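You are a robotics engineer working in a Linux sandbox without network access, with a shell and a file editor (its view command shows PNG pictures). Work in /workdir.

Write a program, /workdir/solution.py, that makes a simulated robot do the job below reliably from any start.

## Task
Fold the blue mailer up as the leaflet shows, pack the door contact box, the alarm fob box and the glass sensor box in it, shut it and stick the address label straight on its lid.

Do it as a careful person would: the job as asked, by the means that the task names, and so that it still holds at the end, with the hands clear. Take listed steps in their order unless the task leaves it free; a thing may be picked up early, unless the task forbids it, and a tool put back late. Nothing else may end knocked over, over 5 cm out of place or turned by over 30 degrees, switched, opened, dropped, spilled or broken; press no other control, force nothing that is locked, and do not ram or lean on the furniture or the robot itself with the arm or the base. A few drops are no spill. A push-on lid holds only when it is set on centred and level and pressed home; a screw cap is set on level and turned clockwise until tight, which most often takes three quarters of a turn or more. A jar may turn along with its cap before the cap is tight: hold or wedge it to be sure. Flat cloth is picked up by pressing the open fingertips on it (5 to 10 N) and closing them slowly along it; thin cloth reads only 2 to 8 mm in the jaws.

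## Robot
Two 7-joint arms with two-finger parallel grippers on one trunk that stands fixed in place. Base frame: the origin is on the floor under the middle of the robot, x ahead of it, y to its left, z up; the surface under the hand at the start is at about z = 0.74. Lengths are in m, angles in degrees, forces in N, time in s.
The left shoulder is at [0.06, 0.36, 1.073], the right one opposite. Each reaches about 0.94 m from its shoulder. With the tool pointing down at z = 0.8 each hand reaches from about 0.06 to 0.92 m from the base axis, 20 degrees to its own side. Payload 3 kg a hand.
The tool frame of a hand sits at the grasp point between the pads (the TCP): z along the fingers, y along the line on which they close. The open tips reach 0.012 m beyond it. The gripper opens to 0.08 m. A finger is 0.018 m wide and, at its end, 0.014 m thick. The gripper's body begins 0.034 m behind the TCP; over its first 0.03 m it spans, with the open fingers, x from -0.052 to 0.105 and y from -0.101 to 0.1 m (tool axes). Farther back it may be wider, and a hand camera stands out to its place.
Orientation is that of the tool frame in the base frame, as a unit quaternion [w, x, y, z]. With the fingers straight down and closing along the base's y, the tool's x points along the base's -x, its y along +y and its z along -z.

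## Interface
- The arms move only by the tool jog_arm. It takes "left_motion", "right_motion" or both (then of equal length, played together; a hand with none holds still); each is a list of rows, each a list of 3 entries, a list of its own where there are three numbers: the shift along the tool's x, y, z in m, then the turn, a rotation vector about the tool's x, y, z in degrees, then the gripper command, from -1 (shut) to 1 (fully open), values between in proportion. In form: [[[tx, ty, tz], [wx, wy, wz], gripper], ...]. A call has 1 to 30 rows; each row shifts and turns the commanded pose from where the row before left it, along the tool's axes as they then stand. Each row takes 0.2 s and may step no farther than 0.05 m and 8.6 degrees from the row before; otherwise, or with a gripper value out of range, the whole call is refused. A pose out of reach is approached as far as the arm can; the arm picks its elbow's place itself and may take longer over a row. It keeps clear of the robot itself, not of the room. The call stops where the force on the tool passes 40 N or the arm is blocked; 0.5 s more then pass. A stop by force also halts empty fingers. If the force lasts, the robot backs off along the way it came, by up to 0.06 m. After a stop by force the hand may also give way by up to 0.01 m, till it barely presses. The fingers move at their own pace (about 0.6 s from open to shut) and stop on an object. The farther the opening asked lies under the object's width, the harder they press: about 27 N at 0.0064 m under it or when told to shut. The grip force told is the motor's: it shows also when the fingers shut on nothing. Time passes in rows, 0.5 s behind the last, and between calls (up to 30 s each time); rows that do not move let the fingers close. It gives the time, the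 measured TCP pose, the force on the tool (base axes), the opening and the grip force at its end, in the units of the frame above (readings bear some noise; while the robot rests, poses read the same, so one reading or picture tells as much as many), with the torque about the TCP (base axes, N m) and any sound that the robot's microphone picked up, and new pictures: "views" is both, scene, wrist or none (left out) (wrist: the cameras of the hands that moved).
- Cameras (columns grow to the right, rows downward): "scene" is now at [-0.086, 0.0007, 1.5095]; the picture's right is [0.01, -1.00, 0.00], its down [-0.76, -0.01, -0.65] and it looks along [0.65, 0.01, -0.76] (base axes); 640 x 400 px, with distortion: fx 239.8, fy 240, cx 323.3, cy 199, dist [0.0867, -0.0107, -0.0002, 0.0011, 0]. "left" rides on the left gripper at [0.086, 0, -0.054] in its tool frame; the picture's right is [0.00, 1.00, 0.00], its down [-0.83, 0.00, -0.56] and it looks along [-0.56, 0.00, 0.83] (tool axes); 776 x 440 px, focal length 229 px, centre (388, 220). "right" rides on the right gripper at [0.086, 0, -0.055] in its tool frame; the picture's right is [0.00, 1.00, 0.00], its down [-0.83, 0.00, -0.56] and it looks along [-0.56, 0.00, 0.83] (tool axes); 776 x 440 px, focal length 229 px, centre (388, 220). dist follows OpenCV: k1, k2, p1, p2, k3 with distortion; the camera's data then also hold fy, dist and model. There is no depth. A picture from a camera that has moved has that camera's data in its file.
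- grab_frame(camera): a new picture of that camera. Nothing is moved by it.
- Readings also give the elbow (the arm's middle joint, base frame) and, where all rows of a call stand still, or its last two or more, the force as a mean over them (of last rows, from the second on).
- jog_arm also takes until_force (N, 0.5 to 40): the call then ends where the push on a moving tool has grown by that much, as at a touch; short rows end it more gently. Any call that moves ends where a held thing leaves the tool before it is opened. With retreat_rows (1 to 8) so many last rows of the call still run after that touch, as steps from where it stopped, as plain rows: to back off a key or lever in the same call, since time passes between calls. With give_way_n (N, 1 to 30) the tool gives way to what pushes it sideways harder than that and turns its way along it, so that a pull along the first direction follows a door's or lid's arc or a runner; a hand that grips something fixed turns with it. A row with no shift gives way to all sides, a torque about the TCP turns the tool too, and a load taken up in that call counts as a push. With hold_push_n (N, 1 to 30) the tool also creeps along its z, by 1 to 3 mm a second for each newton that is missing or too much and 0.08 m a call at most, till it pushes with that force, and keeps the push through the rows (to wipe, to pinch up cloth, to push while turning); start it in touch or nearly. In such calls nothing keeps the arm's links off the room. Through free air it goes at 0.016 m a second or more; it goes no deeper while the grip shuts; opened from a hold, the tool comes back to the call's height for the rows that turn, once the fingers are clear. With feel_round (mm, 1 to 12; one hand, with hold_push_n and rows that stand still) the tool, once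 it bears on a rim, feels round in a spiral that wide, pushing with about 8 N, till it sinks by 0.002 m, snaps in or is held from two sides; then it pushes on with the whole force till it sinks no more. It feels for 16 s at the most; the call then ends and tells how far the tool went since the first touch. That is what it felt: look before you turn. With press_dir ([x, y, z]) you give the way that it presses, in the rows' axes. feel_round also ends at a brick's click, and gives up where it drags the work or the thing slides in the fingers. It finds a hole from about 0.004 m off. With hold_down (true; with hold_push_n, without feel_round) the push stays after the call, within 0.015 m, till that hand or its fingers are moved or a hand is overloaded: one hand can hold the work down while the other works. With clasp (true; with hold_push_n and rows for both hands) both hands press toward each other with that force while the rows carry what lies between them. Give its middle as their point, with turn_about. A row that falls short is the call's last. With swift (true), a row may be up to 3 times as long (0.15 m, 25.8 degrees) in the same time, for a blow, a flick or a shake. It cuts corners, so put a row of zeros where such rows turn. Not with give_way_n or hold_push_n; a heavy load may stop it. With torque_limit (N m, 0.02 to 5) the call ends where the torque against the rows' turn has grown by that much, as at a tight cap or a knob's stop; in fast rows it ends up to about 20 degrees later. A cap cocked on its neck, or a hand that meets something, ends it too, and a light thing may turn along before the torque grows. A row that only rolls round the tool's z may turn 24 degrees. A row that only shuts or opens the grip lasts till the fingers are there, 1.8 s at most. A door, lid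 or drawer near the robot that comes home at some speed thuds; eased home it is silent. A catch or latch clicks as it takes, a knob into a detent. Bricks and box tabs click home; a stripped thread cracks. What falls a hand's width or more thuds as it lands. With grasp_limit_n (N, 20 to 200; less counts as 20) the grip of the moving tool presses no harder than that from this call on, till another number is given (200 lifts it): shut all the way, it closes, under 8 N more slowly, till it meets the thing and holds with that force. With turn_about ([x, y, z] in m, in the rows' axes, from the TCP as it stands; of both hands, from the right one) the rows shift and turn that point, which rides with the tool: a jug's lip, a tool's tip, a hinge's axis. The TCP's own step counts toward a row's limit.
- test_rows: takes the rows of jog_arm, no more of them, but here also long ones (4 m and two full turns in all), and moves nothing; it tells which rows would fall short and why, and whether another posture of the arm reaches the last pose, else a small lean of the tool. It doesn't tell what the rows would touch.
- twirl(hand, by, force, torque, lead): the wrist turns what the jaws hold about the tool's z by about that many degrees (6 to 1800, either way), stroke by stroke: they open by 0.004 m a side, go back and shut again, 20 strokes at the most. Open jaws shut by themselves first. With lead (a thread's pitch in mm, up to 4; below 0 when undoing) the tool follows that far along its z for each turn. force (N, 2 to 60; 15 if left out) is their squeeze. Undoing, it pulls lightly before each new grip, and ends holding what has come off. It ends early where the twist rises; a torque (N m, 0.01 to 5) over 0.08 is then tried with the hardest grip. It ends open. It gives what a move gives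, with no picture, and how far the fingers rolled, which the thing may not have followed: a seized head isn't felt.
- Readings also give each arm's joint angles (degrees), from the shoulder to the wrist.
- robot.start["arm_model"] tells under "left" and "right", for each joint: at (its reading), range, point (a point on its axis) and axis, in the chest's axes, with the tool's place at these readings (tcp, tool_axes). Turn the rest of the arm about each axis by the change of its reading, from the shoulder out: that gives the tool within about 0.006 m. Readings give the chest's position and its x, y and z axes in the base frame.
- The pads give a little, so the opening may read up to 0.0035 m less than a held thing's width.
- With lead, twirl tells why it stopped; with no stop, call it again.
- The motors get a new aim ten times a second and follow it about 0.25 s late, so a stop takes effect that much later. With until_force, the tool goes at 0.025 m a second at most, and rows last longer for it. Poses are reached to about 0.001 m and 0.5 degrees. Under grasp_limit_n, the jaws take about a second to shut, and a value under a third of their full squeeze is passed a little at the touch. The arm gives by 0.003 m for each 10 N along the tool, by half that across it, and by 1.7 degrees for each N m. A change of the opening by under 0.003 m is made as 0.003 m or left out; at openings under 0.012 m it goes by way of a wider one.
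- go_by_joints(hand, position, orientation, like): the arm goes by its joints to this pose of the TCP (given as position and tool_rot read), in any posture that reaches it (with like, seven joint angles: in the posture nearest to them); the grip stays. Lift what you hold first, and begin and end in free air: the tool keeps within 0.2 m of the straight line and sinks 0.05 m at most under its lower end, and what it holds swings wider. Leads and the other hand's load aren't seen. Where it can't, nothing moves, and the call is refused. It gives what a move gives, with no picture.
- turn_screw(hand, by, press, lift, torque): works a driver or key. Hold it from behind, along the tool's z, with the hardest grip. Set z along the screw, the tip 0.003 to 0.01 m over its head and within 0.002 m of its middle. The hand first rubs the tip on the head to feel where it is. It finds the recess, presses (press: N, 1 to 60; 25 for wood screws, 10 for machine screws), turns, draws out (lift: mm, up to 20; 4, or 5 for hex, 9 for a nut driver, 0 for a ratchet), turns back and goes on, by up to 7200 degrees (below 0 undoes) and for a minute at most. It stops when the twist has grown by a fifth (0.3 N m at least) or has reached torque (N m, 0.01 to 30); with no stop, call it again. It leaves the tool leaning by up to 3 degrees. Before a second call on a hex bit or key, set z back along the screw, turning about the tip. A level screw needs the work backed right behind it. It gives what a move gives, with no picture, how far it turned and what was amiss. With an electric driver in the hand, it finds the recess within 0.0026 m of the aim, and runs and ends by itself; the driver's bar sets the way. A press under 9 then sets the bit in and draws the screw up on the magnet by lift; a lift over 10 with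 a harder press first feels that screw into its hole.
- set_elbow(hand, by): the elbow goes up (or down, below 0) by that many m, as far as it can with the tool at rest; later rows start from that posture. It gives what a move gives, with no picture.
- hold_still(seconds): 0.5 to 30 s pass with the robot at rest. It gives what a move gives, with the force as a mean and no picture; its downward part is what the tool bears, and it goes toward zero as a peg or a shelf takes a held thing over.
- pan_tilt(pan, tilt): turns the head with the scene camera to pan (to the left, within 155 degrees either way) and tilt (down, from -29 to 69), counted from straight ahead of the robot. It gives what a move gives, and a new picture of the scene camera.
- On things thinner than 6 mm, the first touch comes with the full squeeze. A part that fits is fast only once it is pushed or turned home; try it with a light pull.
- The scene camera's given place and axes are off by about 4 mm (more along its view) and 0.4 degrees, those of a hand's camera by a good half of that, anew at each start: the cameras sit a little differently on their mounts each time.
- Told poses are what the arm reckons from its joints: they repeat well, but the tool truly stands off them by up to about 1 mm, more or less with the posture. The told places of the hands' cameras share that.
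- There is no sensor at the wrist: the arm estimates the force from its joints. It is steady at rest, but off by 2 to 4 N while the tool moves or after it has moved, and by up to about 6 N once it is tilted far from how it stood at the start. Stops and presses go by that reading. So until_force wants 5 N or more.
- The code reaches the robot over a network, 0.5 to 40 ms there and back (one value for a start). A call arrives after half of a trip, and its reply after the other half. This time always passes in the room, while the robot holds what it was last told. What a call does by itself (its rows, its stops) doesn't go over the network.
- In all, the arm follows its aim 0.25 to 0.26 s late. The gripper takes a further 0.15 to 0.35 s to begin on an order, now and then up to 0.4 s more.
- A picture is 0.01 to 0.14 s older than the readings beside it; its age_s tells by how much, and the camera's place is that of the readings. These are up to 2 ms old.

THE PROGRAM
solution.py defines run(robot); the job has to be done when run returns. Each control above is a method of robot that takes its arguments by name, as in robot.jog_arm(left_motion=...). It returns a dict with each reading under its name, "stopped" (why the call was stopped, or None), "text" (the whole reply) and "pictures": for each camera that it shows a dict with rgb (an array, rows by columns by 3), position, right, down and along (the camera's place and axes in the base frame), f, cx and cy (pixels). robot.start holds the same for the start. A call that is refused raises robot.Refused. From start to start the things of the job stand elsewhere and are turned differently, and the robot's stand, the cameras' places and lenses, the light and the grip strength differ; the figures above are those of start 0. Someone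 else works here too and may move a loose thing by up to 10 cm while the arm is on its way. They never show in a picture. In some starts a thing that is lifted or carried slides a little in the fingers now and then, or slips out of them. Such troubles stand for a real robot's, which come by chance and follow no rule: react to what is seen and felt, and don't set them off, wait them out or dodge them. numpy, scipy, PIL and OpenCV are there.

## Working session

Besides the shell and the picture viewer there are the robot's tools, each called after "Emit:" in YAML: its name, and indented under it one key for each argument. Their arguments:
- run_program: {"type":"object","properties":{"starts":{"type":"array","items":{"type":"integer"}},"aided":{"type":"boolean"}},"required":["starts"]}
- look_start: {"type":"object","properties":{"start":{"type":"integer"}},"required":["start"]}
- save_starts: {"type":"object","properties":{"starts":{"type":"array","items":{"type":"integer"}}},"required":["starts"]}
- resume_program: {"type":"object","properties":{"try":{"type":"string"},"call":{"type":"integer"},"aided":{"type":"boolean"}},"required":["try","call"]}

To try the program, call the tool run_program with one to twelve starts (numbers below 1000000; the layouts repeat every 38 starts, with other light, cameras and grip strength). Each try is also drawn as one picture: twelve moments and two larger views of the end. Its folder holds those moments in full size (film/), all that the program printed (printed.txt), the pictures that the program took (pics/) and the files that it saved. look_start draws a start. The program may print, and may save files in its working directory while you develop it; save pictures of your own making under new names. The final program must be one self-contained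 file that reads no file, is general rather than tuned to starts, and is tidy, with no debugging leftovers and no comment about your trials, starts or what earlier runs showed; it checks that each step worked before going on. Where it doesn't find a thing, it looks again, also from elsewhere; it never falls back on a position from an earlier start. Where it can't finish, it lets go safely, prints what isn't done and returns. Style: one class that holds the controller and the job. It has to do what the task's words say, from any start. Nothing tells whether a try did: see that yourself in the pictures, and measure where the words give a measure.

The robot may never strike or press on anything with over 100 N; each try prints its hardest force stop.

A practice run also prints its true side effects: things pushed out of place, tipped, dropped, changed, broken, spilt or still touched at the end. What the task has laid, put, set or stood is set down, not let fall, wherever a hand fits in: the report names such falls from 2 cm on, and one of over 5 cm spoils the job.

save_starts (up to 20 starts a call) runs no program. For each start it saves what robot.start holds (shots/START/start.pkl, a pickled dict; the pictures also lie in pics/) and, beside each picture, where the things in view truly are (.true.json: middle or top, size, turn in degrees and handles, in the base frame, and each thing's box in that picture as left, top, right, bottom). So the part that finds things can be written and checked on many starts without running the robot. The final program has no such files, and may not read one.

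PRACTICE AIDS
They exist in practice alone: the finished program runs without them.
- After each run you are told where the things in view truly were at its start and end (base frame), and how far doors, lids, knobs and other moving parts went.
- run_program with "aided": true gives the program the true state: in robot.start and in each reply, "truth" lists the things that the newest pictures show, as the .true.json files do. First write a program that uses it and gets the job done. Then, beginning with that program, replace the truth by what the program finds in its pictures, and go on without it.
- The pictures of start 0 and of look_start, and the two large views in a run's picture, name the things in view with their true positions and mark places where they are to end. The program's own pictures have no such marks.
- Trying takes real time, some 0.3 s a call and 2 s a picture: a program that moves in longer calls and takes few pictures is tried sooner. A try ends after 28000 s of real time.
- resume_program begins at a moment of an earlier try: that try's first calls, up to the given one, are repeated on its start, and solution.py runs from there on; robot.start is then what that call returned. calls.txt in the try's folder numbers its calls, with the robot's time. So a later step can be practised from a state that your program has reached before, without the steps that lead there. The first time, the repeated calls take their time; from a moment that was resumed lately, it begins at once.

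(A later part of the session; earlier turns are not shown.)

Emit:
run_program:
  starts: [50,58,63,64,71,44,39,75]
  aided: true

```text
start 50: the program ran to its end; ended at 7 s after 9 calls; force stops 0; side effects: none; picture: runs/069_start50/film.png
truly, at the start (base frame, m): blue mailer middle [0.468, -0.073, 0.741], turned -90.0 degrees; door contact box middle [0.514, 0.309, 0.753], turned 4.0 degrees; blue mailer inside top [0.472, -0.073, 0.743], turned -90.0 degrees; alarm fob box middle [0.505, 0.387, 0.752], turned 7.0 degrees; glass sensor box middle [0.496, 0.464, 0.753], turned 10.0 degrees; address label middle [0.395, -0.405, 0.815], turned -70.0 degrees; blue mailer right lid wing middle [0.655, -0.182, 0.741], turned to 0.0 degrees (shut 90.0, open 0.0); blue mailer right back ear middle [0.561, -0.19, 0.741], turned to 0.0 degrees (shut 90.0, open 0.0); blue mailer lid middle [0.656, -0.074, 0.741], turned to -0.0 degrees (shut 90.0, open 0.0); blue mailer back wall middle [0.563, -0.074, 0.741], turned to -0.0 degrees (shut 90.0, open 0.0); blue mailer left inner wall middle [0.469, 0.133, 0.741], turned to 0.0 degrees (shut 90.0, open 0.0); blue mailer tuck flap middle [0.745, -0.074, 0.741], turned to -0.0 degrees (shut 90.0, open 0.0); blue mailer left wall top middle [0.469, 0.094, 0.741], turned to 0.0 degrees (shut 90.0, open 0.0); yellow pick tray middle [0.505, 0.387, 0.746], turned 7.0 degrees; blue mailer right outer wall middle [0.468, -0.202, 0.741], turned to -0.0 degrees (shut 90.0, open 0.0); blue mailer right wall top middle [0.468, -0.241, 0.741], turned to 0.0 degrees (shut 90.0, open 0.0)
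truly, at the end (base frame, m): blue mailer middle [0.468, -0.073, 0.741], turned -90.0 degrees; door contact box middle [0.514, 0.309, 0.753], turned 4.0 degrees; blue mailer inside top [0.472, -0.073, 0.743], turned -90.0 degrees; alarm fob box middle [0.505, 0.387, 0.752], turned 7.0 degrees; glass sensor box middle [0.496, 0.464, 0.753], turned 10.0 degrees; address label middle [0.395, -0.405, 0.815], turned -70.0 degrees; blue mailer left back ear middle [0.562, 0.043, 0.741], turned to 0.0 degrees (shut 90.0, open 0.0); blue mailer right back ear middle [0.561, -0.19, 0.741], turned to 0.0 degrees (shut 90.0, open 0.0); label feeder middle [0.43, -0.391, 0.777], turned -70.0 degrees; blue mailer left outer wall middle [0.468, 0.056, 0.741], turned to -0.0 degrees (shut 90.0, open 0.0); blue mailer right inner wall middle [0.467, -0.28, 0.741], turned to 0.0 degrees (shut 90.0, open 0.0); blue mailer left wall top middle [0.469, 0.094, 0.741], turned to 0.0 degrees (shut 90.0, open 0.0); blue mailer right wall top middle [0.468, -0.241, 0.741], turned to 0.0 degrees (shut 90.0, open 0.0); blue mailer left lid wing middle [0.656, 0.035, 0.741], turned to 0.0 degrees (shut 90.0, open 0.0); blue mailer left inner wall middle [0.469, 0.133, 0.741], turned to 0.0 degrees (shut 90.0, open 0.0); blue mailer right outer wall middle [0.468, -0.202, 0.741], turned to -0.0 degrees (shut 90.0, open 0.0)
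truly, parts that move: blue mailer right lid wing turns from 90 (shut) to 0 (open) degrees: 0 at the start, 0 to 0 on the way, 0 at the end; blue mailer right back ear turns from 90 (shut) to 0 (open) degrees: 0 at the start, 0 to 0 on the way, 0 at the end; blue mailer lid turns from 90 (shut) to 0 (open) degrees: -0 at the start, -0 to -0 on the way, -0 at the end; blue mailer back wall turns from 90 (shut) to 0 (open) degrees: -0 at the start, -0 to -0 on the way, -0 at the end; blue mailer left inner wall turns from 90 (shut) to 0 (open) degrees: 0 at the start, 0 to 0 on the way, 0 at the end; blue mailer tuck flap turns from 90 (shut) to 0 (open) degrees: -0 at the start, -0 to -0 on the way, -0 at the end; blue mailer left wall top turns from 90 (shut) to 0 (open) degrees: 0 at the start, 0 to 0 on the way, 0 at the end; blue mailer right outer wall turns from 90 (shut) to 0 (open) degrees: -0 at the start, -0 to -0 on the way, -0 at the end

start 58: the program ran to its end; ended at 287 s after 122 calls; force stops 0; side effects: none; picture: runs/069_start58/film.png
truly, at the start (base frame, m): blue mailer middle [0.535, 0.03, 0.741], turned -110.0 degrees; door contact box middle [0.527, 0.359, 0.753], turned 14.0 degrees; blue mailer inside top [0.539, 0.029, 0.743], turned -110.0 degrees; alarm fob box middle [0.504, 0.434, 0.752], turned 17.0 degrees; glass sensor box middle [0.481, 0.508, 0.753], turned 20.0 degrees; address label middle [0.562, -0.26, 0.815], turned -107.0 degrees; yellow pick tray middle [0.504, 0.434, 0.746], turned 17.0 degrees; blue mailer left front ear middle [0.487, 0.171, 0.741], turned to -0.0 degrees (shut 90.0, open 0.0); blue mailer right front ear middle [0.408, -0.048, 0.741], turned to -0.0 degrees (shut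 90.0, open 0.0); blue mailer left inner wall middle [0.605, 0.224, 0.741], turned to 0.0 degrees (shut 90.0, open 0.0); blue mailer right outer wall middle [0.492, -0.091, 0.741], turned to -0.0 degrees (shut 90.0, open 0.0); blue mailer left wall top middle [0.592, 0.188, 0.741], turned to 0.0 degrees (shut 90.0, open 0.0); blue mailer right wall top middle [0.479, -0.128, 0.741], turned to 0.0 degrees (shut 90.0, open 0.0); blue mailer right inner wall middle [0.466, -0.164, 0.741], turned to 0.0 degrees (shut 90.0, open 0.0); blue mailer front wall middle [0.447, 0.062, 0.741], turned to 0.0 degrees (shut 90.0, open 0.0); blue mailer left outer wall middle [0.579, 0.152, 0.741], turned to -0.0 degrees (shut 90.0, open 0.0)
truly, at the end (base frame, m): blue mailer middle [0.479, -0.008, 0.748], turned -86.0 degrees; door contact box middle [0.527, 0.359, 0.753], turned 14.0 degrees; blue mailer inside top [0.483, -0.008, 0.749], turned -86.0 degrees; alarm fob box middle [0.504, 0.434, 0.752], turned 17.0 degrees; glass sensor box middle [0.481, 0.508, 0.753], turned 20.0 degrees; address label middle [0.562, -0.26, 0.815], turned -107.0 degrees; blue mailer right front ear middle [0.422, -0.128, 0.789], turned to -11.7 degrees (shut 90.0, open 0.0); blue mailer left front ear middle [0.408, 0.103, 0.789], turned to -12.3 degrees (shut 90.0, open 0.0); blue mailer front wall middle [0.421, -0.012, 0.79], turned to 83.9 degrees (shut 90.0, open 0.0); blue mailer right outer wall middle [0.487, -0.137, 0.749], turned to 0.4 degrees (shut 90.0, open 0.0); blue mailer left wall top middle [0.468, 0.159, 0.749], turned to -0.2 degrees (shut 90.0, open 0.0); blue mailer right wall top middle [0.489, -0.176, 0.749], turned to -0.1 degrees (shut 90.0, open 0.0); blue mailer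 left inner wall middle [0.466, 0.197, 0.748], turned to -0.1 degrees (shut 90.0, open 0.0); blue mailer left outer wall middle [0.471, 0.12, 0.748], turned to 0.1 degrees (shut 90.0, open 0.0); blue mailer right inner wall middle [0.491, -0.214, 0.749], turned to 0.1 degrees (shut 90.0, open 0.0); label feeder middle [0.598, -0.271, 0.777], turned -107.0 degrees
truly, parts that move: blue mailer left front ear turns from 90 (shut) to 0 (open) degrees: -0 at the start, -32.7 to -0 on the way, -12.3 at the end; blue mailer right front ear turns from 90 (shut) to 0 (open) degrees: -0 at the start, -32.7 to -0 on the way, -11.7 at the end; blue mailer left inner wall turns from 90 (shut) to 0 (open) degrees: 0 at the start, -0.1 to 0.1 on the way, -0.1 at the end; blue mailer right outer wall turns from 90 (shut) to 0 (open) degrees: -0 at the start, -2.6 to 1.5 on the way, 0.4 at the end; blue mailer left wall top turns from 90 (shut) to 0 (open) degrees: 0 at the start, -0.2 to 0.1 on the way, -0.2 at the end; blue mailer right wall top turns from 90 (shut) to 0 (open) degrees: 0 at the start, -0.6 to 0.3 on the way, -0.1 at the end; blue mailer right inner wall turns from 90 (shut) to 0 (open) degrees: 0 at the start, 0 to 0.3 on the way, 0.1 at the end; blue mailer front wall turns from 90 (shut) to 0 (open) degrees: 0 at the start, 0 to 148.4 on the way, 83.9 at the end

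start 63: the program ran to its end; ended at 910 s after 369 calls; force stops 0; side effects: none; picture: runs/069_start63/film.png
truly, at the start (base frame, m): blue mailer middle [0.558, -0.027, 0.741], turned -138.0 degrees; door contact box middle [0.53, 0.371, 0.753], turned 169.0 degrees; blue mailer inside top [0.561, -0.03, 0.743], turned -138.0 degrees; alarm fob box middle [0.52, 0.294, 0.752], turned 173.0 degrees; glass sensor box middle [0.51, 0.216, 0.753], turned 176.0 degrees; address label middle [0.535, -0.495, 0.815], turned -101.0 degrees; yellow pick tray middle [0.52, 0.294, 0.746], turned 173.0 degrees; blue mailer left front ear middle [0.582, 0.12, 0.741], turned to -0.0 degrees (shut 90.0, open 0.0); blue mailer lid middle [0.685, -0.165, 0.741], turned to -0.0 degrees (shut 90.0, open 0.0); blue mailer right lid wing middle [0.605, -0.238, 0.741], turned to 0.0 degrees (shut 90.0, open 0.0); blue mailer tuck flap middle [0.745, -0.231, 0.741], turned to -0.0 degrees (shut 90.0, open 0.0); blue mailer front wall middle [0.495, 0.043, 0.741], turned to 0.0 degrees (shut 90.0, open 0.0); blue mailer left wall top middle [0.682, 0.086, 0.741], turned to 0.0 degrees (shut 90.0, open 0.0); blue mailer left outer wall middle [0.654, 0.06, 0.741], turned to -0.0 degrees (shut 90.0, open 0.0); blue mailer left inner wall middle [0.711, 0.112, 0.741], turned to 0.0 degrees (shut 90.0, open 0.0); blue mailer back wall middle [0.622, -0.097, 0.741], turned to -0.0 degrees (shut 90.0, open 0.0)
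truly, at the end (base frame, m): blue mailer middle [0.478, -0.12, 0.741], turned -90.0 degrees; door contact box middle [0.48, -0.069, 0.752], turned -180.0 degrees; blue mailer inside top [0.482, -0.12, 0.743], turned -90.0 degrees; alarm fob box middle [0.478, -0.166, 0.751], turned 179.0 degrees; glass sensor box middle [0.482, -0.113, 0.752], turned 179.0 degrees; address label middle [0.535, -0.495, 0.815], turned -101.0 degrees; blue mailer right lid wing middle [0.542, -0.203, 0.876], turned to 88.8 degrees (shut 90.0, open 0.0); blue mailer left lid wing middle [0.543, -0.037, 0.876], turned to 87.2 degrees (shut 90.0, open 0.0); blue mailer tuck flap middle [0.58, -0.121, 0.941], turned to 54.8 degrees (shut 90.0, open 0.0); blue mailer right wall top middle [0.477, -0.21, 0.812], turned to 93.1 degrees (shut 90.0, open 0.0); blue mailer left wall top middle [0.478, -0.03, 0.812], turned to 93.3 degrees (shut 90.0, open 0.0); blue mailer lid middle [0.566, -0.121, 0.862], turned to -29.3 degrees (shut 90.0, open 0.0); blue mailer right outer wall middle [0.477, -0.214, 0.777], turned to 89.6 degrees (shut 90.0, open 0.0); blue mailer left outer wall middle [0.478, -0.027, 0.777], turned to 89.6 degrees (shut 90.0, open 0.0); blue mailer right inner wall middle [0.477, -0.207, 0.777], turned to 86.3 degrees (shut 90.0, open 0.0); blue mailer left inner wall middle [0.478, -0.034, 0.777], turned to 86.1 degrees (shut 90.0, open 0.0)
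truly, parts that move: blue mailer left front ear turns from 90 (shut) to 0 (open) degrees: -0 at the start, -32.1 to 161.9 on the way, 89.5 at the end; blue mailer lid turns from 90 (shut) to 0 (open) degrees: -0 at the start, -66.4 to 12.6 on the way, -29.3 at the end; blue mailer right lid wing turns from 90 (shut) to 0 (open) degrees: 0 at the start, 0 to 158.6 on the way, 88.8 at the end; blue mailer tuck flap turns from 90 (shut) to 0 (open) degrees: -0 at the start, -0 to 109 on the way, 54.8 at the end; blue mailer front wall turns from 90 (shut) to 0 (open) degrees: 0 at the start, 0 to 148.3 on the way, 90.6 at the end; blue mailer left wall top turns from 90 (shut) to 0 (open) degrees: 0 at the start, 0 to 94.3 on the way, 93.3 at the end; blue mailer left outer wall turns from 90 (shut) to 0 (open) degrees: -0 at the start, -0 to 90.4 on the way, 89.6 at the end; blue mailer left inner wall turns from 90 (shut) to 0 (open) degrees: 0 at the start, 0 to 125.5 on the way, 86.1 at the end

start 64: the program ran to its end; ended at 259 s after 103 calls; force stops 5, the hardest at 43 N; side effects: none; picture: runs/069_start64/film.png
truly, at the start (base frame, m): blue mailer middle [0.452, 0.01, 0.741], turned -133.0 degrees; door contact box middle [0.549, 0.334, 0.753], turned 68.0 degrees; blue mailer inside top [0.454, 0.007, 0.743], turned -133.0 degrees; alarm fob box middle [0.475, 0.359, 0.752], turned 71.0 degrees; glass sensor box middle [0.401, 0.383, 0.753], turned 75.0 degrees; address label middle [0.515, -0.412, 0.815], turned -66.0 degrees; yellow pick tray middle [0.475, 0.359, 0.746], turned 71.0 degrees; blue mailer lid middle [0.588, -0.118, 0.741], turned to -0.0 degrees (shut 90.0, open 0.0); blue mailer tuck flap middle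 [0.653, -0.179, 0.741], turned to -0.0 degrees (shut 90.0, open 0.0); blue mailer left front ear middle [0.463, 0.159, 0.741], turned to -0.0 degrees (shut 90.0, open 0.0); blue mailer right lid wing middle [0.514, -0.197, 0.741], turned to 0.0 degrees (shut 90.0, open 0.0); blue mailer back wall middle [0.521, -0.055, 0.741], turned to -0.0 degrees (shut 90.0, open 0.0); blue mailer left lid wing middle [0.662, -0.039, 0.741], turned to 0.0 degrees (shut 90.0, open 0.0); blue mailer right back ear middle [0.44, -0.139, 0.741], turned to 0.0 degrees (shut 90.0, open 0.0); blue mailer left inner wall middle [0.593, 0.16, 0.741], turned to 0.0 degrees (shut 90.0, open 0.0); blue mailer left back ear middle [0.599, 0.031, 0.741], turned to 0.0 degrees (shut 90.0, open 0.0)
truly, at the end (base frame, m): blue mailer middle [0.398, -0.085, 0.782], turned -84.0 degrees; door contact box middle [0.549, 0.334, 0.753], turned 68.0 degrees; blue mailer inside top [0.402, -0.084, 0.781], turned -84.0 degrees; alarm fob box middle [0.475, 0.359, 0.752], turned 71.0 degrees; glass sensor box middle [0.401, 0.383, 0.753], turned 75.0 degrees; address label middle [0.515, -0.412, 0.815], turned -66.0 degrees; blue mailer right front ear middle [0.375, -0.204, 0.856], turned to -10.8 degrees (shut 90.0, open 0.0); blue mailer left front ear middle [0.35, 0.026, 0.856], turned to -10.7 degrees (shut 90.0, open 0.0); blue mailer front wall middle [0.368, -0.088, 0.855], turned to 68.7 degrees (shut 90.0, open 0.0); blue mailer right wall top middle [0.416, -0.252, 0.782], turned to -1.6 degrees (shut 90.0, open 0.0); blue mailer right outer wall middle [0.412, -0.213, 0.782], turned to -0.1 degrees (shut 90.0, open 0.0); blue mailer left wall top middle [0.379, 0.082, 0.782], turned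 to -0.8 degrees (shut 90.0, open 0.0); blue mailer right inner wall middle [0.419, -0.29, 0.781], turned to -1.6 degrees (shut 90.0, open 0.0); blue mailer left outer wall middle [0.384, 0.043, 0.782], turned to 0.1 degrees (shut 90.0, open 0.0); blue mailer left inner wall middle [0.375, 0.12, 0.782], turned to -0.6 degrees (shut 90.0, open 0.0); blue mailer left back ear middle [0.461, 0.039, 0.748], turned to -0.4 degrees (shut 90.0, open 0.0)
truly, parts that move: blue mailer lid turns from 90 (shut) to 0 (open) degrees: -0 at the start, -36.8 to 11.3 on the way, -14.1 at the end; blue mailer tuck flap turns from 90 (shut) to 0 (open) degrees: -0 at the start, -0 to 0.1 on the way, 0.1 at the end; blue mailer left front ear turns from 90 (shut) to 0 (open) degrees: -0 at the start, -27.3 to -0 on the way, -10.7 at the end; blue mailer right lid wing turns from 90 (shut) to 0 (open) degrees: 0 at the start, 0 to 0.4 on the way, 0.3 at the end; blue mailer back wall turns from 90 (shut) to 0 (open) degrees: -0 at the start, -0 to 69 on the way, 53.6 at the end; blue mailer left lid wing turns from 90 (shut) to 0 (open) degrees: 0 at the start, -25.6 to 60.3 on the way, 4 at the end; blue mailer right back ear turns from 90 (shut) to 0 (open) degrees: 0 at the start, -12.5 to 1.1 on the way, -0.1 at the end; blue mailer left inner wall turns from 90 (shut) to 0 (open) degrees: 0 at the start, -0.6 to 0 on the way, -0.6 at the end

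start 71: the program ran to its end; ended at 363 s after 128 calls; force stops 1, the hardest at 40 N; side effects: post box right inner is still touched; picture: runs/069_start71/film.png
truly, at the start (base frame, m): blue mailer middle [0.545, 0.042, 0.741], turned -57.0 degrees; door contact box middle [0.686, 0.409, 0.753], turned 75.0 degrees; blue mailer inside top [0.548, 0.044, 0.743], turned -57.0 degrees; alarm fob box middle [0.61, 0.425, 0.752], turned 78.0 degrees; glass sensor box middle [0.534, 0.441, 0.753], turned 81.0 degrees; address label middle [0.618, -0.263, 0.815], turned -104.0 degrees; blue mailer right outer wall middle [0.615, -0.067, 0.741], turned to -0.0 degrees (shut 90.0, open 0.0); blue mailer right wall top middle [0.636, -0.099, 0.741], turned to 0.0 degrees (shut 90.0, open 0.0); blue mailer right front ear middle [0.53, -0.107, 0.741], turned to -0.0 degrees (shut 90.0, open 0.0); blue mailer right back ear middle [0.686, -0.006, 0.741], turned to 0.0 degrees (shut 90.0, open 0.0); blue mailer right inner wall middle [0.657, -0.131, 0.741], turned to 0.0 degrees (shut 90.0, open 0.0); blue mailer front wall middle [0.465, -0.01, 0.741], turned to 0.0 degrees (shut 90.0, open 0.0); blue mailer back wall middle [0.624, 0.093, 0.741], turned to -0.0 degrees (shut 90.0, open 0.0); blue mailer right lid wing middle [0.761, 0.052, 0.741], turned to 0.0 degrees (shut 90.0, open 0.0); label feeder middle [0.655, -0.272, 0.777], turned -104.0 degrees; blue mailer lid middle [0.702, 0.143, 0.741], turned to -0.0 degrees (shut 90.0, open 0.0)
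truly, at the end (base frame, m): blue mailer middle [0.468, 0.005, 0.742], turned -87.0 degrees; door contact box middle [0.686, 0.409, 0.753], turned 75.0 degrees; blue mailer inside top [0.472, 0.005, 0.743], turned -87.0 degrees; alarm fob box middle [0.61, 0.425, 0.752], turned 78.0 degrees; glass sensor box middle [0.534, 0.441, 0.753], turned 81.0 degrees; address label middle [0.618, -0.263, 0.815], turned -104.0 degrees; blue mailer right inner wall middle [0.478, -0.201, 0.741], turned to 0.1 degrees (shut 90.0, open 0.0); blue mailer right wall top middle [0.476, -0.163, 0.741], turned to -0.1 degrees (shut 90.0, open 0.0); blue mailer right outer wall middle [0.474, -0.124, 0.742], turned to 0.0 degrees (shut 90.0, open 0.0); blue mailer right back ear middle [0.545, -0.108, 0.773], turned to -0.2 degrees (shut 90.0, open 0.0); blue mailer right front ear middle [0.405, -0.114, 0.775], turned to -13.6 degrees (shut 90.0, open 0.0); label feeder middle [0.655, -0.272, 0.777], turned -104.0 degrees; blue mailer right lid wing middle [0.591, -0.098, 0.854], turned to 0.1 degrees (shut 90.0, open 0.0); blue mailer left lid wing middle [0.58, 0.118, 0.855], turned to 3.8 degrees (shut 90.0, open 0.0); blue mailer front wall middle [0.406, 0.002, 0.777], turned to 85.1 degrees (shut 90.0, open 0.0); blue mailer back wall middle [0.54, 0.008, 0.775], turned to 68.7 degrees (shut 90.0, open 0.0)
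truly, parts that move: blue mailer right outer wall turns from 90 (shut) to 0 (open) degrees: -0 at the start, -3.3 to 2.1 on the way, 0 at the end; blue mailer right wall top turns from 90 (shut) to 0 (open) degrees: 0 at the start, -0.1 to 1.4 on the way, -0.1 at the end; blue mailer right front ear turns from 90 (shut) to 0 (open) degrees: -0 at the start, -31.8 to -0 on the way, -13.6 at the end; blue mailer right back ear turns from 90 (shut) to 0 (open) degrees: 0 at the start, -11.5 to 1 on the way, -0.2 at the end; blue mailer right inner wall turns from 90 (shut) to 0 (open) degrees: 0 at the start, 0 to 1.5 on the way, 0.1 at the end; blue mailer front wall turns from 90 (shut) to 0 (open) degrees: 0 at the start, 0 to 148.2 on the way, 85.1 at the end; blue mailer back wall turns from 90 (shut) to 0 (open) degrees: -0 at the start, -0 to 80 on the way, 68.7 at the end; blue mailer right lid wing turns from 90 (shut) to 0 (open) degrees: 0 at the start, 0 to 0.1 on the way, 0.1 at the end

start 44: the program ran to its end; ended at 776 s after 316 calls; force stops 4, the hardest at 56 N; side effects: none; picture: runs/069_start44/film.png
truly, at the start (base frame, m): blue mailer middle [0.577, 0.05, 0.741], turned -96.0 degrees; door contact box middle [0.662, 0.456, 0.753], turned 54.0 degrees; blue mailer inside top [0.581, 0.05, 0.743], turned -96.0 degrees; alarm fob box middle [0.596, 0.498, 0.752], turned 57.0 degrees; glass sensor box middle [0.53, 0.54, 0.753], turned 61.0 degrees; address label middle [0.652, -0.241, 0.815], turned -111.0 degrees; blue mailer right front ear middle [0.472, -0.055, 0.741], turned to -0.0 degrees (shut 90.0, open 0.0); yellow pick tray middle [0.596, 0.498, 0.746], turned 57.0 degrees; blue mailer front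 wall middle [0.483, 0.061, 0.741], turned to 0.0 degrees (shut 90.0, open 0.0); blue mailer right outer wall middle [0.563, -0.078, 0.741], turned to -0.0 degrees (shut 90.0, open 0.0); blue mailer right wall top middle [0.559, -0.116, 0.741], turned to 0.0 degrees (shut 90.0, open 0.0); blue mailer right inner wall middle [0.555, -0.155, 0.741], turned to 0.0 degrees (shut 90.0, open 0.0); blue mailer left inner wall middle [0.599, 0.255, 0.741], turned to 0.0 degrees (shut 90.0, open 0.0); blue mailer left wall top middle [0.595, 0.217, 0.741], turned to 0.0 degrees (shut 90.0, open 0.0); blue mailer left front ear middle [0.497, 0.176, 0.741], turned to -0.0 degrees (shut 90.0, open 0.0); blue mailer right back ear middle [0.657, -0.075, 0.741], turned to 0.0 degrees (shut 90.0, open 0.0)
truly, at the end (base frame, m): blue mailer middle [0.528, -0.003, 0.741], turned -90.0 degrees; door contact box middle [0.533, 0.044, 0.752], turned -1.0 degrees; blue mailer inside top [0.532, -0.003, 0.743], turned -90.0 degrees; alarm fob box middle [0.532, -0.048, 0.751], turned 0.0 degrees; glass sensor box middle [0.532, 0.003, 0.752], turned 0.0 degrees; address label middle [0.611, -0.163, 0.74], turned 163.0 degrees; blue mailer right lid wing middle [0.609, -0.112, 0.866], turned to 0.1 degrees (shut 90.0, open 0.0); blue mailer left lid wing middle [0.612, 0.105, 0.865], turned to -4.1 degrees (shut 90.0, open 0.0); blue mailer tuck flap middle [0.643, -0.003, 0.948], turned to 0.1 degrees (shut 90.0, open 0.0); blue mailer right wall top middle [0.528, -0.093, 0.813], turned to 79.0 degrees (shut 90.0, open 0.0); blue mailer left wall top middle [0.528, 0.087, 0.812], turned to 93.2 degrees (shut 90.0, open 0.0); blue mailer lid middle [0.609, -0.003, 0.866], turned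 to -21.6 degrees (shut 90.0, open 0.0); blue mailer right outer wall middle [0.528, -0.096, 0.777], turned to 89.7 degrees (shut 90.0, open 0.0); blue mailer right inner wall middle [0.528, -0.089, 0.779], turned to 100.3 degrees (shut 90.0, open 0.0); blue mailer left outer wall middle [0.528, 0.091, 0.777], turned to 89.6 degrees (shut 90.0, open 0.0); blue mailer left inner wall middle [0.528, 0.084, 0.777], turned to 86.2 degrees (shut 90.0, open 0.0)
truly, parts that move: blue mailer right front ear turns from 90 (shut) to 0 (open) degrees: -0 at the start, -37.8 to 153.1 on the way, 89.5 at the end; blue mailer front wall turns from 90 (shut) to 0 (open) degrees: 0 at the start, 0 to 149.6 on the way, 90.5 at the end; blue mailer right outer wall turns from 90 (shut) to 0 (open) degrees: -0 at the start, -6 to 90.4 on the way, 89.7 at the end; blue mailer right wall top turns from 90 (shut) to 0 (open) degrees: 0 at the start, -0.2 to 92.5 on the way, 79 at the end; blue mailer right inner wall turns from 90 (shut) to 0 (open) degrees: 0 at the start, 0 to 129.5 on the way, 100.3 at the end; blue mailer left inner wall turns from 90 (shut) to 0 (open) degrees: 0 at the start, 0 to 117.5 on the way, 86.2 at the end; blue mailer left wall top turns from 90 (shut) to 0 (open) degrees: 0 at the start, 0 to 94.3 on the way, 93.2 at the end; blue mailer left front ear turns from 90 (shut) to 0 (open) degrees: -0 at the start, -37.8 to 164.9 on the way, 89.5 at the end

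start 39: the program ran to its end; ended at 426 s after 159 calls; force stops 0; side effects: post box right back ear is still touched; post box left roll is still touched; picture: runs/069_start39/film.png
truly, at the start (base frame, m): blue mailer middle [0.513, -0.159, 0.741], turned -61.0 degrees; door contact box middle [0.5, 0.361, 0.753], turned -162.0 degrees; blue mailer inside top [0.517, -0.157, 0.743], turned -61.0 degrees; alarm fob box middle [0.528, 0.289, 0.752], turned -159.0 degrees; glass sensor box middle [0.555, 0.216, 0.753], turned -156.0 degrees; address label middle [0.585, -0.48, 0.815], turned -99.0 degrees; blue mailer right outer wall middle [0.576, -0.272, 0.741], turned to -0.0 degrees (shut 90.0, open 0.0); blue mailer right front ear middle [0.488, -0.306, 0.741], turned to -0.0 degrees (shut 90.0, open 0.0); blue mailer right wall top middle [0.594, -0.306, 0.741], turned to 0.0 degrees (shut 90.0, open 0.0); blue mailer front wall middle [0.431, -0.205, 0.741], turned to 0.0 degrees (shut 90.0, open 0.0); blue mailer right inner wall middle [0.613, -0.34, 0.741], turned to 0.0 degrees (shut 90.0, open 0.0); blue mailer right back ear middle [0.651, -0.216, 0.741], turned to 0.0 degrees (shut 90.0, open 0.0); blue mailer back wall middle [0.596, -0.114, 0.741], turned to -0.0 degrees (shut 90.0, open 0.0); yellow pick tray middle [0.528, 0.289, 0.746], turned -159.0 degrees; blue mailer left lid wing middle [0.625, 0.026, 0.741], turned to 0.0 degrees (shut 90.0, open 0.0); blue mailer left front ear middle [0.376, -0.102, 0.741], turned to -0.0 degrees (shut 90.0, open 0.0)
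truly, at the end (base frame, m): blue mailer middle [0.477, -0.162, 0.741], turned -90.0 degrees; door contact box middle [0.5, 0.361, 0.753], turned -162.0 degrees; blue mailer inside top [0.481, -0.162, 0.743], turned -90.0 degrees; alarm fob box middle [0.528, 0.289, 0.752], turned -159.0 degrees; glass sensor box middle [0.555, 0.216, 0.753], turned -156.0 degrees; address label middle [0.585, -0.48, 0.815], turned -99.0 degrees; blue mailer left wall top middle [0.477, -0.073, 0.812], turned to 94.1 degrees (shut 90.0, open 0.0); blue mailer right back ear middle [0.512, -0.259, 0.777], turned to 74.0 degrees (shut 90.0, open 0.0); blue mailer left inner wall middle [0.477, -0.076, 0.777], turned to 86.2 degrees (shut 90.0, open 0.0); blue mailer left outer wall middle [0.477, -0.069, 0.777], turned to 90.4 degrees (shut 90.0, open 0.0); blue mailer right outer wall middle [0.478, -0.291, 0.741], turned to -0.0 degrees (shut 90.0, open 0.0); blue mailer left back ear middle [0.511, -0.072, 0.777], turned to 90.0 degrees (shut 90.0, open 0.0); blue mailer right front ear middle [0.411, -0.278, 0.775], turned to -13.9 degrees (shut 90.0, open 0.0); blue mailer right wall top middle [0.478, -0.33, 0.742], turned to 0.1 degrees (shut 90.0, open 0.0); blue mailer right lid wing middle [0.559, -0.271, 0.866], turned to 0.1 degrees (shut 90.0, open 0.0); blue mailer back wall middle [0.538, -0.162, 0.777], turned to 88.0 degrees (shut 90.0, open 0.0)
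truly, parts that move: blue mailer right outer wall turns from 90 (shut) to 0 (open) degrees: -0 at the start, -3.2 to 0.7 on the way, -0 at the end; blue mailer right front ear turns from 90 (shut) to 0 (open) degrees: -0 at the start, -30.6 to -0 on the way, -13.9 at the end; blue mailer right wall top turns from 90 (shut) to 0 (open) degrees: 0 at the start, -0.2 to 1.2 on the way, 0.1 at the end; blue mailer front wall turns from 90 (shut) to 0 (open) degrees: 0 at the start, 0 to 147.9 on the way, 87.9 at the end; blue mailer right inner wall turns from 90 (shut) to 0 (open) degrees: 0 at the start, 0 to 1.5 on the way, 0.1 at the end; blue mailer right back ear turns from 90 (shut) to 0 (open) degrees: 0 at the start, -36.2 to 83.4 on the way, 74 at the end; blue mailer back wall turns from 90 (shut) to 0 (open) degrees: -0 at the start, -0 to 88 on the way, 88 at the end; blue mailer left lid wing turns from 90 (shut) to 0 (open) degrees: 0 at the start, -26.4 to 59.5 on the way, -4 at the end

start 75: the program ran to its end; ended at 476 s after 181 calls; force stops 0; side effects: post box left roll is still touched; picture: runs/069_start75/film.png
truly, at the start (base frame, m): blue mailer middle [0.575, -0.014, 0.741], turned -118.0 degrees; door contact box middle [0.558, 0.391, 0.753], turned 24.0 degrees; blue mailer inside top [0.578, -0.016, 0.743], turned -118.0 degrees; alarm fob box middle [0.522, 0.46, 0.752], turned 27.0 degrees; glass sensor box middle [0.487, 0.53, 0.753], turned 30.0 degrees; address label middle [0.544, -0.32, 0.815], turned -125.0 degrees; blue mailer right front ear middle [0.438, -0.073, 0.741], turned to -0.0 degrees (shut 90.0, open 0.0); blue mailer right outer wall middle [0.514, -0.128, 0.741], turned to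 -0.0 degrees (shut 90.0, open 0.0); blue mailer front wall middle [0.492, 0.03, 0.741], turned to 0.0 degrees (shut 90.0, open 0.0); blue mailer right wall top middle [0.496, -0.162, 0.741], turned to 0.0 degrees (shut 90.0, open 0.0); blue mailer right inner wall middle [0.478, -0.196, 0.741], turned to 0.0 degrees (shut 90.0, open 0.0); blue mailer right back ear middle [0.602, -0.161, 0.741], turned to 0.0 degrees (shut 90.0, open 0.0); blue mailer back wall middle [0.658, -0.059, 0.741], turned to -0.0 degrees (shut 90.0, open 0.0); blue mailer left front ear middle [0.547, 0.132, 0.741], turned to -0.0 degrees (shut 90.0, open 0.0); blue mailer left outer wall middle [0.635, 0.1, 0.741], turned to -0.0 degrees (shut 90.0, open 0.0); yellow pick tray middle [0.522, 0.46, 0.746], turned 27.0 degrees
truly, at the end (base frame, m): blue mailer middle [0.478, 0.129, 0.741], turned -89.0 degrees; door contact box middle [0.558, 0.391, 0.753], turned 24.0 degrees; blue mailer inside top [0.482, 0.129, 0.743], turned -89.0 degrees; alarm fob box middle [0.522, 0.46, 0.752], turned 27.0 degrees; glass sensor box middle [0.487, 0.53, 0.753], turned 30.0 degrees; address label middle [0.544, -0.32, 0.815], turned -125.0 degrees; blue mailer left wall top middle [0.476, 0.218, 0.812], turned to 91.2 degrees (shut 90.0, open 0.0); blue mailer left front ear middle [0.444, 0.218, 0.776], turned to 90.0 degrees (shut 90.0, open 0.0); blue mailer left inner wall middle [0.477, 0.215, 0.777], turned to 89.1 degrees (shut 90.0, open 0.0); blue mailer left outer wall middle [0.476, 0.222, 0.777], turned to 90.3 degrees (shut 90.0, open 0.0); blue mailer right back ear middle [0.528, 0.016, 0.776], turned to 25.4 degrees (shut 90.0, open 0.0); blue mailer left back ear middle [0.51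, 0.219, 0.776], turned to 90.0 degrees (shut 90.0, open 0.0); blue mailer right front ear middle [0.415, 0.012, 0.776], turned to -11.2 degrees (shut 90.0, open 0.0); blue mailer right lid wing middle [0.56, 0.021, 0.866], turned to 0.1 degrees (shut 90.0, open 0.0); blue mailer right outer wall middle [0.48, 0.0, 0.742], turned to 0.5 degrees (shut 90.0, open 0.0); blue mailer right wall top middle [0.48, -0.039, 0.742], turned to -0.6 degrees (shut 90.0, open 0.0)
truly, parts that move: blue mailer right front ear turns from 90 (shut) to 0 (open) degrees: -0 at the start, -27.5 to -0 on the way, -11.2 at the end; blue mailer right outer wall turns from 90 (shut) to 0 (open) degrees: -0 at the start, -4.6 to 1.1 on the way, 0.5 at the end; blue mailer front wall turns from 90 (shut) to 0 (open) degrees: 0 at the start, 0 to 146.6 on the way, 89.5 at the end; blue mailer right wall top turns from 90 (shut) to 0 (open) degrees: 0 at the start, -0.7 to 1.3 on the way, -0.6 at the end; blue mailer right inner wall turns from 90 (shut) to 0 (open) degrees: 0 at the start, -0.4 to 2.1 on the way, -0.4 at the end; blue mailer right back ear turns from 90 (shut) to 0 (open) degrees: 0 at the start, -27.9 to 55.9 on the way, 25.4 at the end; blue mailer back wall turns from 90 (shut) to 0 (open) degrees: -0 at the start, -0 to 88 on the way, 88 at the end; blue mailer left front ear turns from 90 (shut) to 0 (open) degrees: -0 at the start, -27.5 to 162.1 on the way, 90 at the end
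```

```bash
cd /workdir; for d in runs/069*; do echo "$d $(grep -c . $d/log.txt) $(grep -c 'Could not' $d/log.txt) $(grep TROUBLE $d/log.txt | cut -c1-100) $(tail -1 $d/log.txt)"; done
```

```text
runs/069_start39 20 1 TROUBLE a pose is out of reach [98, 4, 712, 662, 648, 84, 527, 470, 450, 36, 442] end 159 426
runs/069_start44 49 5 TROUBLE could not fold the crease wing+ [98, 4, 960, 662, 651] end 316 776
runs/069_start50 5 0 TROUBLE the mailer is not in sight [98, 4, 60, 561] end 9 7
runs/069_start58 23 3 TROUBLE could not fold the crease back [98, 4, 709, 662, 651] end 122 287
runs/069_start63 58 5 TROUBLE could not fold the crease lid [98, 4, 962, 662, 651] end 369 910
runs/069_start64 31 6 TROUBLE could not fold the crease back ear- [98, 4, 712, 662, 651] end 103 259
runs/069_start71 19 1 TROUBLE could not fold the crease back [98, 4, 715, 662, 651] end 128 363
runs/069_start75 21 1 TROUBLE a pose is out of reach [98, 4, 712, 662, 648, 84, 527, 470, 450, 36, 442] end 181 476
```

```bash
cd /workdir; cat > lg.sh <<'E'
#!/bin/bash
# lg.sh run start [lines]
sed -E 's/^L (fold|shut|pack|label|None)? ?//; s/Could not (fold the crease )?/!/; s/ at this try//; s/\(the readings.*//; s/the force on the tool passed its limit/F/; s/[rl]\.tip[+-]\/(tab|Ri|Li) -?[0-9]+,? ?//g; s/^   >> /> /' runs/$1_start$2/log.txt | grep -v '^door\|^end' | tail -${3:-99} | cut -c1-210
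E
chmod +x lg.sh; for s in 50 58 64 71; do echo "== $s"; ./lg.sh 069 $s | awk '!/^at c|^   ~/ || n++<4'; done
```

```text
== 50
TROUBLE the mailer is not in sight [98, 4, 60, 561]
at c9 [] M[-73 32 0] r[170.1 -0.1 310] f[-3 0 0] w80 l[-169.7 0.1 309.7] f[0 0 0] w80
   ~  l[14,6,17,113,-2,62,32] r[9,-6,1,127,0,59,10]
== 58
survey c6 [536 31 -110] e[-1.4 0 0.3] tray[-0.7 -5.9 0] lab[-1.9 4.2 0.4]
c28 0.90 e[-1.3 -0.7 -0.1] F87/85 Rf-15/-14 Lf-15/-14
make_room c36 1.00 e[-0.8 0.6 0.3] at[466 4 -90]
c72 0.80 e[-1.1 -2.7 0.2] B12/8 L34/41 Rb-5/0 Rw-4/0 Lb-4/0 Lw-2/2
make_room c80 0.97 e[-1.7 0.7 -0.1] at[474 5 -90]
!back: the mailer has moved
at c89 [Lf-12 Rf-12 F85 B6 L34 Lw2] M[-1.6 0.2 0.3] l[146.3 30.3 299] f[-1 1 0] w80 r[-152 15.3 298.4] f[0 2 4] w80
   ~  l[25,-18,-5,145,30,49,-89] r[20,-16,0,143,31,48,-89]
c91 0.98 e[-1.7 0.1 0.2] B6/6 L35/34 Rb-0/0 Rw1/-0 Lb0/0 Lw2/2
!back: the mailer has moved
at c100 [] M[-1.5 0.5 -0.4] l[137.9 71.9 299.1] f[1 2 0] w80 r[-152.3 4.4 298.8] f[1 2 3] w78
   ~  l[25,-18,-5,145,30,49,-89] r[20,-21,2,147,32,49,-89]
c103 0.84 e[-1.5 -0 -0.3] B-0/6 L34/34 Rb-0/0 Rw-0/-1 Lf-19/-12 Lb0/0 Lw1/2
make_room c111 0.85 e[-1 0.4 -0.3] B-0/7 Lf-19/-12 at[477 5 -90]
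!back: the mailer has moved
c122 0.84 e[-0.9 -0.3 -0.4] B-0/6 L34/34 Rb-1/0 Rw1/0 Lf-21/-12 Lb0/0 Lw2/2
TROUBLE could not fold the crease back [98, 4, 709, 662, 651]
== 64
survey c6 [450 10 -133] e[0.9 -1.3 -0.1] tray[-9.6 -0.9 0.1] lab[-0.2 -4.2 -0.4]
c29 0.97 e[0.8 -0.3 -0.1] F83/84 Rf-9/-11 Lf-10/-11
make_room c37 0.99 e[0 -1.3 0.1] at[385 -29 -90]
!back: stopped in row 10 (left hand): F at 40 N 
at c60 [L-37 Lf-11 B26 Lw-26 Rb-12 Lb-12 F84 Ro-3 Rf-11] M[-0.4 3.2 -1.1] l[118.6 -7.7 122.4] f[4 -3 9] w3 r[-223.7 0.9 5.4] f[-1 -1 1] w49
   ~ l[-58,40,72,151,50,35,-159] r[2,18,11,155,-59,17,-20]
c69 0.96 e[-0.9 -1.1 -0] B69/26 L-13/-13 Rb4/0 Rw2/0 Lb4/0 Lw3/4
!make room: stopped in row 22 (right hand): F at 40 N 
at c72 [L-14 B65 Lw4 Rb0 Lb0 F90 Ro0] M[-33.8 -99.1 3] l[181.4 -49.9 299.5] f[1 -3 -1] w78 r[-40.1 -63.7 44.3] f[-1 1 0] w2
   ~ r.tip+/F -1, r.tip-/F 0 l[29,-22,-3,149,30,46,-84] r[11,19,21,147,-23,17,-38]
!back ear-: the mailer is not in sight
c81 0.70 e[-1.3 -19.1 -0.3] F88/68 B10/60 Lb-35/0
!back ear-: stopped in row 3 (right hand): F at 43 N 
c89 0.80 e[-0.3 -18 -0.4] F88/68 B12/56 Lb-1/-0
!back ear-: stopped in row 4 (right hand): F at 41 N 
c96 0.76 e[-0.1 -15.8 -0.2] F88/69 B13/54 Lb-1/-0
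!back ear-: stopped in row 4 (right hand): F at 40 N 
c103 0.79 e[-0.3 -15.7 0.4] F88/69 B13/54 Lb-1/-0
TROUBLE could not fold the crease back ear- [98, 4, 712, 662, 651]
== 71
survey c6 [546 42 -57] e[0.3 0.7 -0.2] tray? lab[0.2 -0.2 0.1]
c29 0.97 e[0.4 1.8 0.3] F84/85 Rf-13/-14 Lf-12/-14
make_room c38 0.99 e[-1 0.6 0] at[476 1 -90]
!back: stopped in row 10 (left hand): F at 40 N 
at c61 [Ro-3 Rf-14 Rb-12 F85 B26 L-38 Lb-12 Lf-14 Lw-26] M[0.3 4.6 -1] l[119.3 -5.2 125.1] f[2 -1 10] w3 r[-223.9 1.8 5.1] f[1 0 3] w50
   ~ l[-55,47,64,136,32,43,-145] r[17,25,1,141,-34,21,-40]
c70 0.96 e[-0.7 1.1 0] B67/68 L-13/-13 Rb-1/-0 Rw3/0 Lb4/-0 Lw5/4
c89 0.96 e[-0.7 1.1 0.1] B52/51 Lb86/84
c102 0.94 e[1 1.9 -0.3] F73/73 Lf88/92
c107 0.94 e[0.6 1.9 -0.4] F85/85 Rw5/0
c112 0.92 e[1.4 1.7 -0.3] B54/54 Rw5/0
c117 0.97 e[0.7 1.2 -0.5] B68/69
c122 0.95 e[0.6 1.1 -0.4] B68/68
c128 0.96 e[1.1 1.5 -0.4] B69/69
TROUBLE could not fold the crease back [98, 4, 715, 662, 651]
at c128 [Ro0 Rb-0 B69 L-14 Lb82 Lf91 Lw4] M[1.1 1.5 -0.4] l[150.6 6.5 298.6] f[0 -2 1] w80 r[-222.4 0.1 4.8] f[-1 -3 19] w51
   ~ l[25,-18,-5,144,30,48,-90] r[14,25,4,141,-38,21,-40]
```

```bash
cd /workdir; ./lg.sh 069 39 | tail -n +6 | cut -c1-250; echo; ./lg.sh 069 75 9; echo; ./lg.sh 069 44 | sed -n '2,32p'; echo;  ./lg.sh 069 63 | sed -n '5,42p'
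```

```text
c87 0.94 e[0.7 0.1 0.2] F73/73 Rf-2/-14 Lf88/90
c92 0.95 e[0.4 0.2 0.3] F86/86 Rf-2/-14
c97 0.96 e[-0.4 -0.8 0.1] B82/81 Rf-2/-14
> 140 [('latch', 886)] heard: click, click
c146 0.96 e[0 -0 0.4] F95/88 B87/87 Rf-2/-14 Lo95/90 Lt80/79 Li100/100 Lf90/90 Lb90/90
> 157 [('fold_ear', 825)] right hand out of reach, approached as far as the arm can: row 7 (row 7: the arm would meet the other arm; sho
!back ear+: a pose is out of reach
at c157 [Rf-14 F88 Rb83 B88 Lw-4 Lf90 Lo90 Lb90 Lt94 Li86 L-18] M[-1.1 0.6 -0.2] r[89.4 14.7 43.5] f[1 3 -1] w19 l[-78.2 -24.6 77.2] f[-5 -9 26] w31
   ~ l.body/L 3, l.body/Lw -0, l.tip+/Lo 3, l.tip+/Lt 0, l.tip-/Lo 4, l.tip-/Lt 0, l.tip-/Lf 3, r.tip-/Rb -0 l[54,27,-5,124,67,20,-101] r[39,20,-16,146,70,8,-59]
> 159 [('back_off', 527)] right hand out of reach, approached as far as the arm can: row 1 (row 1: the arm would meet the other arm; sho
TROUBLE a pose is out of reach [98, 4, 712, 662, 648, 84, 527, 470, 450, 36, 442]
at c159 [Rb74] M[-1.1 0.6 -0.2] r[89.5 14.9 43.3] f[0 2 0] w31
   ~ l.body/L 3, l.body/Lw -0, l.tip+/Lo 3, l.tip+/Lt 0, l.tip-/Lo 4, l.tip-/Lt 0, l.tip-/Lf 3, r.tip-/Rb -0 l[54,27,-5,124,67,20,-101] r[39,20,-15,146,70,8,-60]

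make_room c172 0.96 e[-0.6 -0.2 -0.1] at[478 130 -89]
> 179 [('fold_ear', 825)] right hand out of reach, approached as far as the arm can: row 27 (row 27: joint 6, 7 at its end (1 is at the 
!back ear+: a pose is out of reach
at c179 [Rf-11 F90 Rb56 B88 Lf90 Lo90 Lt91 Li89 L-20 Lb90 Lw-4] M[-2.8 1.3 -0.6] r[103.2 8.4 45.3] f[0 1 2] w46 l[-77.6 -24.5 77.5] f[-2 -2 25] w33
   ~ l.body/L 4, l.body/Lw -1, l.tip+/Lo 3, l.tip+/Lt -0, l.tip-/Lo 2, l.tip-/Lt -0, l.tip-/Lf 2, r.tip-/Rb -1 l[23,10,-4,150,67,28,-133] r[49,45,-22,101,-120,-33,119]
> 181 [('back_off', 527)] right hand out of reach, approached as far as the arm can: row 2 (row 2: joint 6, 7 at its end (1 is at the sh
TROUBLE a pose is out of reach [98, 4, 712, 662, 648, 84, 527, 470, 450, 36, 442]
at c181 [Rb25] M[-2.8 1.3 -0.6] r[117.5 3.4 78.7] f[-2 0 0] w58
   ~ l.body/L 4, l.body/Lw -1, l.tip+/Lo 3, l.tip+/Lt -0, l.tip-/Lo 2, l.tip-/Lt -0, l.tip-/Lf 2 l[23,10,-4,150,67,28,-133] r[49,39,-23,106,-122,-33,118]

c28 0.99 e[0.9 1.3 -0.6] F87/85 Rf-10/-17 Lf-16/-17
make_room c36 0.97 e[0.7 1 -0.4] Rf-11/-17 at[527 0 -90]
c66 0.95 e[2.3 0.7 -0.4] B83/-0 L-21/-18 Rf-11/-17 Rb-13/-17 Rw-2/0 Lb-17/-17 Lw-5/-4
c76 0.91 e[1.9 1.3 -0.2] B67/67 Rf-11/-17 Lb88/90
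c85 0.97 e[1.8 1.4 -0.5] F72/73 Lf88/93
c90 0.99 e[1.6 1.4 -0.4] F85/86
c95 0.99 e[1.9 1.7 -0.6] B81/80
> 125 [('latch', 886)] heard: click, click
c131 0.94 e[1.4 0.3 -0.6] F96/88 B88/88 Lo89/90 Lt80/80 Li100/100 Lf87/90 Lb89/90
c148 0.96 e[-1.5 1.9 -0.6] B88/89 Rb88/87 Lt80/94 Li100/86
c156 0.99 e[-1.8 2.1 -0.5] F88/89 Rf88/86 Lt80/94 Li100/86
> 190 [('latch', 886)] heard: click, click
c197 0.92 e[-0.7 0.6 -0.3] F88/89 B88/89 Ro91/90 Rt80/79 Ri100/100 Rf90/90 Rb90/90 Lt80/94 Li100/86
A door c201 [662 458 -36] e[0.8 -1.7 -0.1]
put c207 1.00 e[-1.8 2.8 -0.5] Lt80/94 Li100/86
c213 0.96 e[-1.4 1.2 -0.1] Lt80/93 Li100/86
!pack the door contact box: the door contact box is not in sight
at c221 [Rf90 F89 Ro90 Rt79 Ri100 Li86 Lt93 Lf90 Rb90 Lo90 Lb90 B89 L-20 Lw-4] M[-1.4 1.2 -0.1] l[452 129.6 298] f[1 -1 1] w79 r[-153.5 -4.8 298.9] f[1 -1 0] w80
   ~  l[35,18,-52,106,16,63,-23] r[30,-2,-10,128,31,50,-89]
c227 0.82 e[1.4 0.9 0.2] Lt80/93 Li100/86
A alarm c231 [597 499 -33] e[1 -2.1 0.2]
put c237 1.00 e[-1.3 1.5 -0.1] Lt80/93 Li100/86
c244 0.98 e[-0.1 1.2 0.1] Lt80/93 Li100/86
A glass c248 [531 541 -30] e[0.6 -2 -0.7]
put c254 1.00 e[-1.2 1.1 0.1] Lt80/93 Li100/86
c261 0.97 e[-0.2 1 0.1] Lt80/93 Li100/86
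make_room c269 0.99 e[0.2 1.4 -0.2] Lt80/93 Li100/86 at[527 -1 -90]
!wing+: stopped in row 10 (right hand): F at 40 N 
at c274 [] M[-1.5 1.6 -0.5] r[191.1 143.9 148.1] f[0 -2 -3] w63 l[-31.8 -25.5 71.8] f[-1 -3 6] w51
   ~ l.body/L -2, l.tip-/F -0 l[33,25,3,126,-1,31,-53] r[11,41,-16,100,79,88,-120]
c282 0.91 e[0.1 0.7 -0.1] L-19/-21 Rw6/0 Lt80/93 Li100/86

c78 0.98 e[0.3 2.7 -0] B66/66 Lb88/91
c86 0.98 e[0.9 2.3 0.4] F73/73 Lf88/90
c91 0.98 e[0.7 2.3 0.4] F85/85
c96 0.99 e[0.9 2.3 0.3] B82/82
> 132 [('latch', 886)] heard: click, click
c138 0.93 e[0.3 2.1 0.3] F95/88 B88/88 Lo90/90 Lt80/80 Li100/100 Lf90/90 Lb90/90
make_room c150 0.96 e[-0.1 2.7 -0.1] at[481 -10 -90]
c164 0.97 e[-0.8 1.5 -0.2] B88/88 Rb88/86 Lt80/94 Li100/86
c172 0.97 e[-2 2.4 -0.4] F88/90 Rf88/85 Lt80/94 Li100/86
> 202 [('latch', 886)] heard: click, click
c209 0.95 e[-1.2 1.5 0.1] F88/90 B88/89 Ro90/90 Rt80/79 Ri100/101 Rf90/90 Rb90/90 Lt80/94 Li100/86
make_room c220 0.98 e[-0.4 1.7 0.1] Lt80/93 Li100/86 at[479 -120 -90]
A door c224 [532 372 -101] e[-1.4 1.6 0.5]
put c230 0.94 e[-1.4 1.5 -0.2] Lt80/93 Li100/86
c237 0.96 e[-0.3 1.7 0.1] Lt80/93 Li100/86
A alarm c241 [522 296 -98] e[-1.7 1.5 -0.5]
!pack the alarm fob box: the alarm fob box is not in the hand
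at c244 [Lf90 L-20 F90 Lt93 Lo90 Li86 B89 Rb90 Ro90 Rt79 Ri101 Rf90 Lb90 Lw-4] M[-0.3 1.7 0.1] l[0.1 -5.2 13.5] f[0 0 -1] w0 r[-565.3 32.6 299] f[2 0 0] w79
   ~  l[-5,25,10,142,-18,14,14] r[14,-20,-10,144,26,56,-100]
c249 0.96 e[-0.2 1.5 0.1] Lt80/93 Li100/86
A alarm c253 [521 375 -98] e[-1.6 1.3 -0.1]
put c259 0.95 e[-1.5 1.3 -0.2] Lt80/93 Li100/86
c267 0.96 e[-0.4 1.4 0] Lt80/93 Li100/86
A glass c271 [511 217 -94] e[-1.6 0.7 -0.3]
put c277 0.94 e[-1.4 1.4 -0.2] Lt80/93 Li100/86
c284 0.99 e[-0.3 1.9 0.1] Lt80/93 Li100/86
c300 0.96 e[-1.3 1.7 -0.1] L-21/-24 Rw90/89 Lt80/93 Li100/86
c316 0.94 e[-0.7 0.6 -0.4] L-21/-24 Lt80/93 Li100/86 Lw92/87
c329 0.88 e[-0.4 2.7 -0.1] L-26/-29 T60/55 Rt80/94 Ri100/86 Rw94/89 Lt80/93 Li100/86 Lw94/87
> 330 [('squeeze', 987)] left hand out of reach, approached as far as the arm can: row 6 (row 6: the arm is stretched; short by 0.004 m
!lid: a pose is out of reach
at c330 [L-29 Rw89 T55 Rt94 Ri86 Lw87] M[-0.4 2.7 -0.1] l[55.6 156.1 276] f[0 0 0] w64 r[-81.1 -42.1 79] f[-3 -5 26] w6
   ~ r.tip+/F 1, r.tip+/Ro 3, r.tip+/Rt -1, r.tip+/Rf 2, r.tip-/Ro 3, r.tip-/Rt -0, r.tip-/Rf 3 l[32,61,-2,28,18,109,-56] r[24,10,-11,151,81,41,-150]
c336 0.93 e[-0.8 1.5 -0.7] L-27/-29 T55/55 Rt80/93 Ri100/86 Lt80/93 Li100/86
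> 341 [('squeeze', 987)] left hand out of reach, approached as far as the arm can: row 6 (row 6: the arm is stretched; short by 0.009 m
!lid: a pose is out of reach
at c341 [] M[-0.5 2.6 -0.2] l[57.7 159.3 275.8] f[0 0 0] w64 r[-81.4 -41.8 78.8] f[-5 -7 27] w6
   ~ r.tip+/F 1, r.tip+/Ro 3, r.tip+/Rt -1, r.tip+/Rf 2, r.tip-/Ro 2, r.tip-/Rt -0, r.tip-/Rf 3 l[32,63,-5,25,20,111,-57] r[24,10,-11,151,81,41,-150]
```

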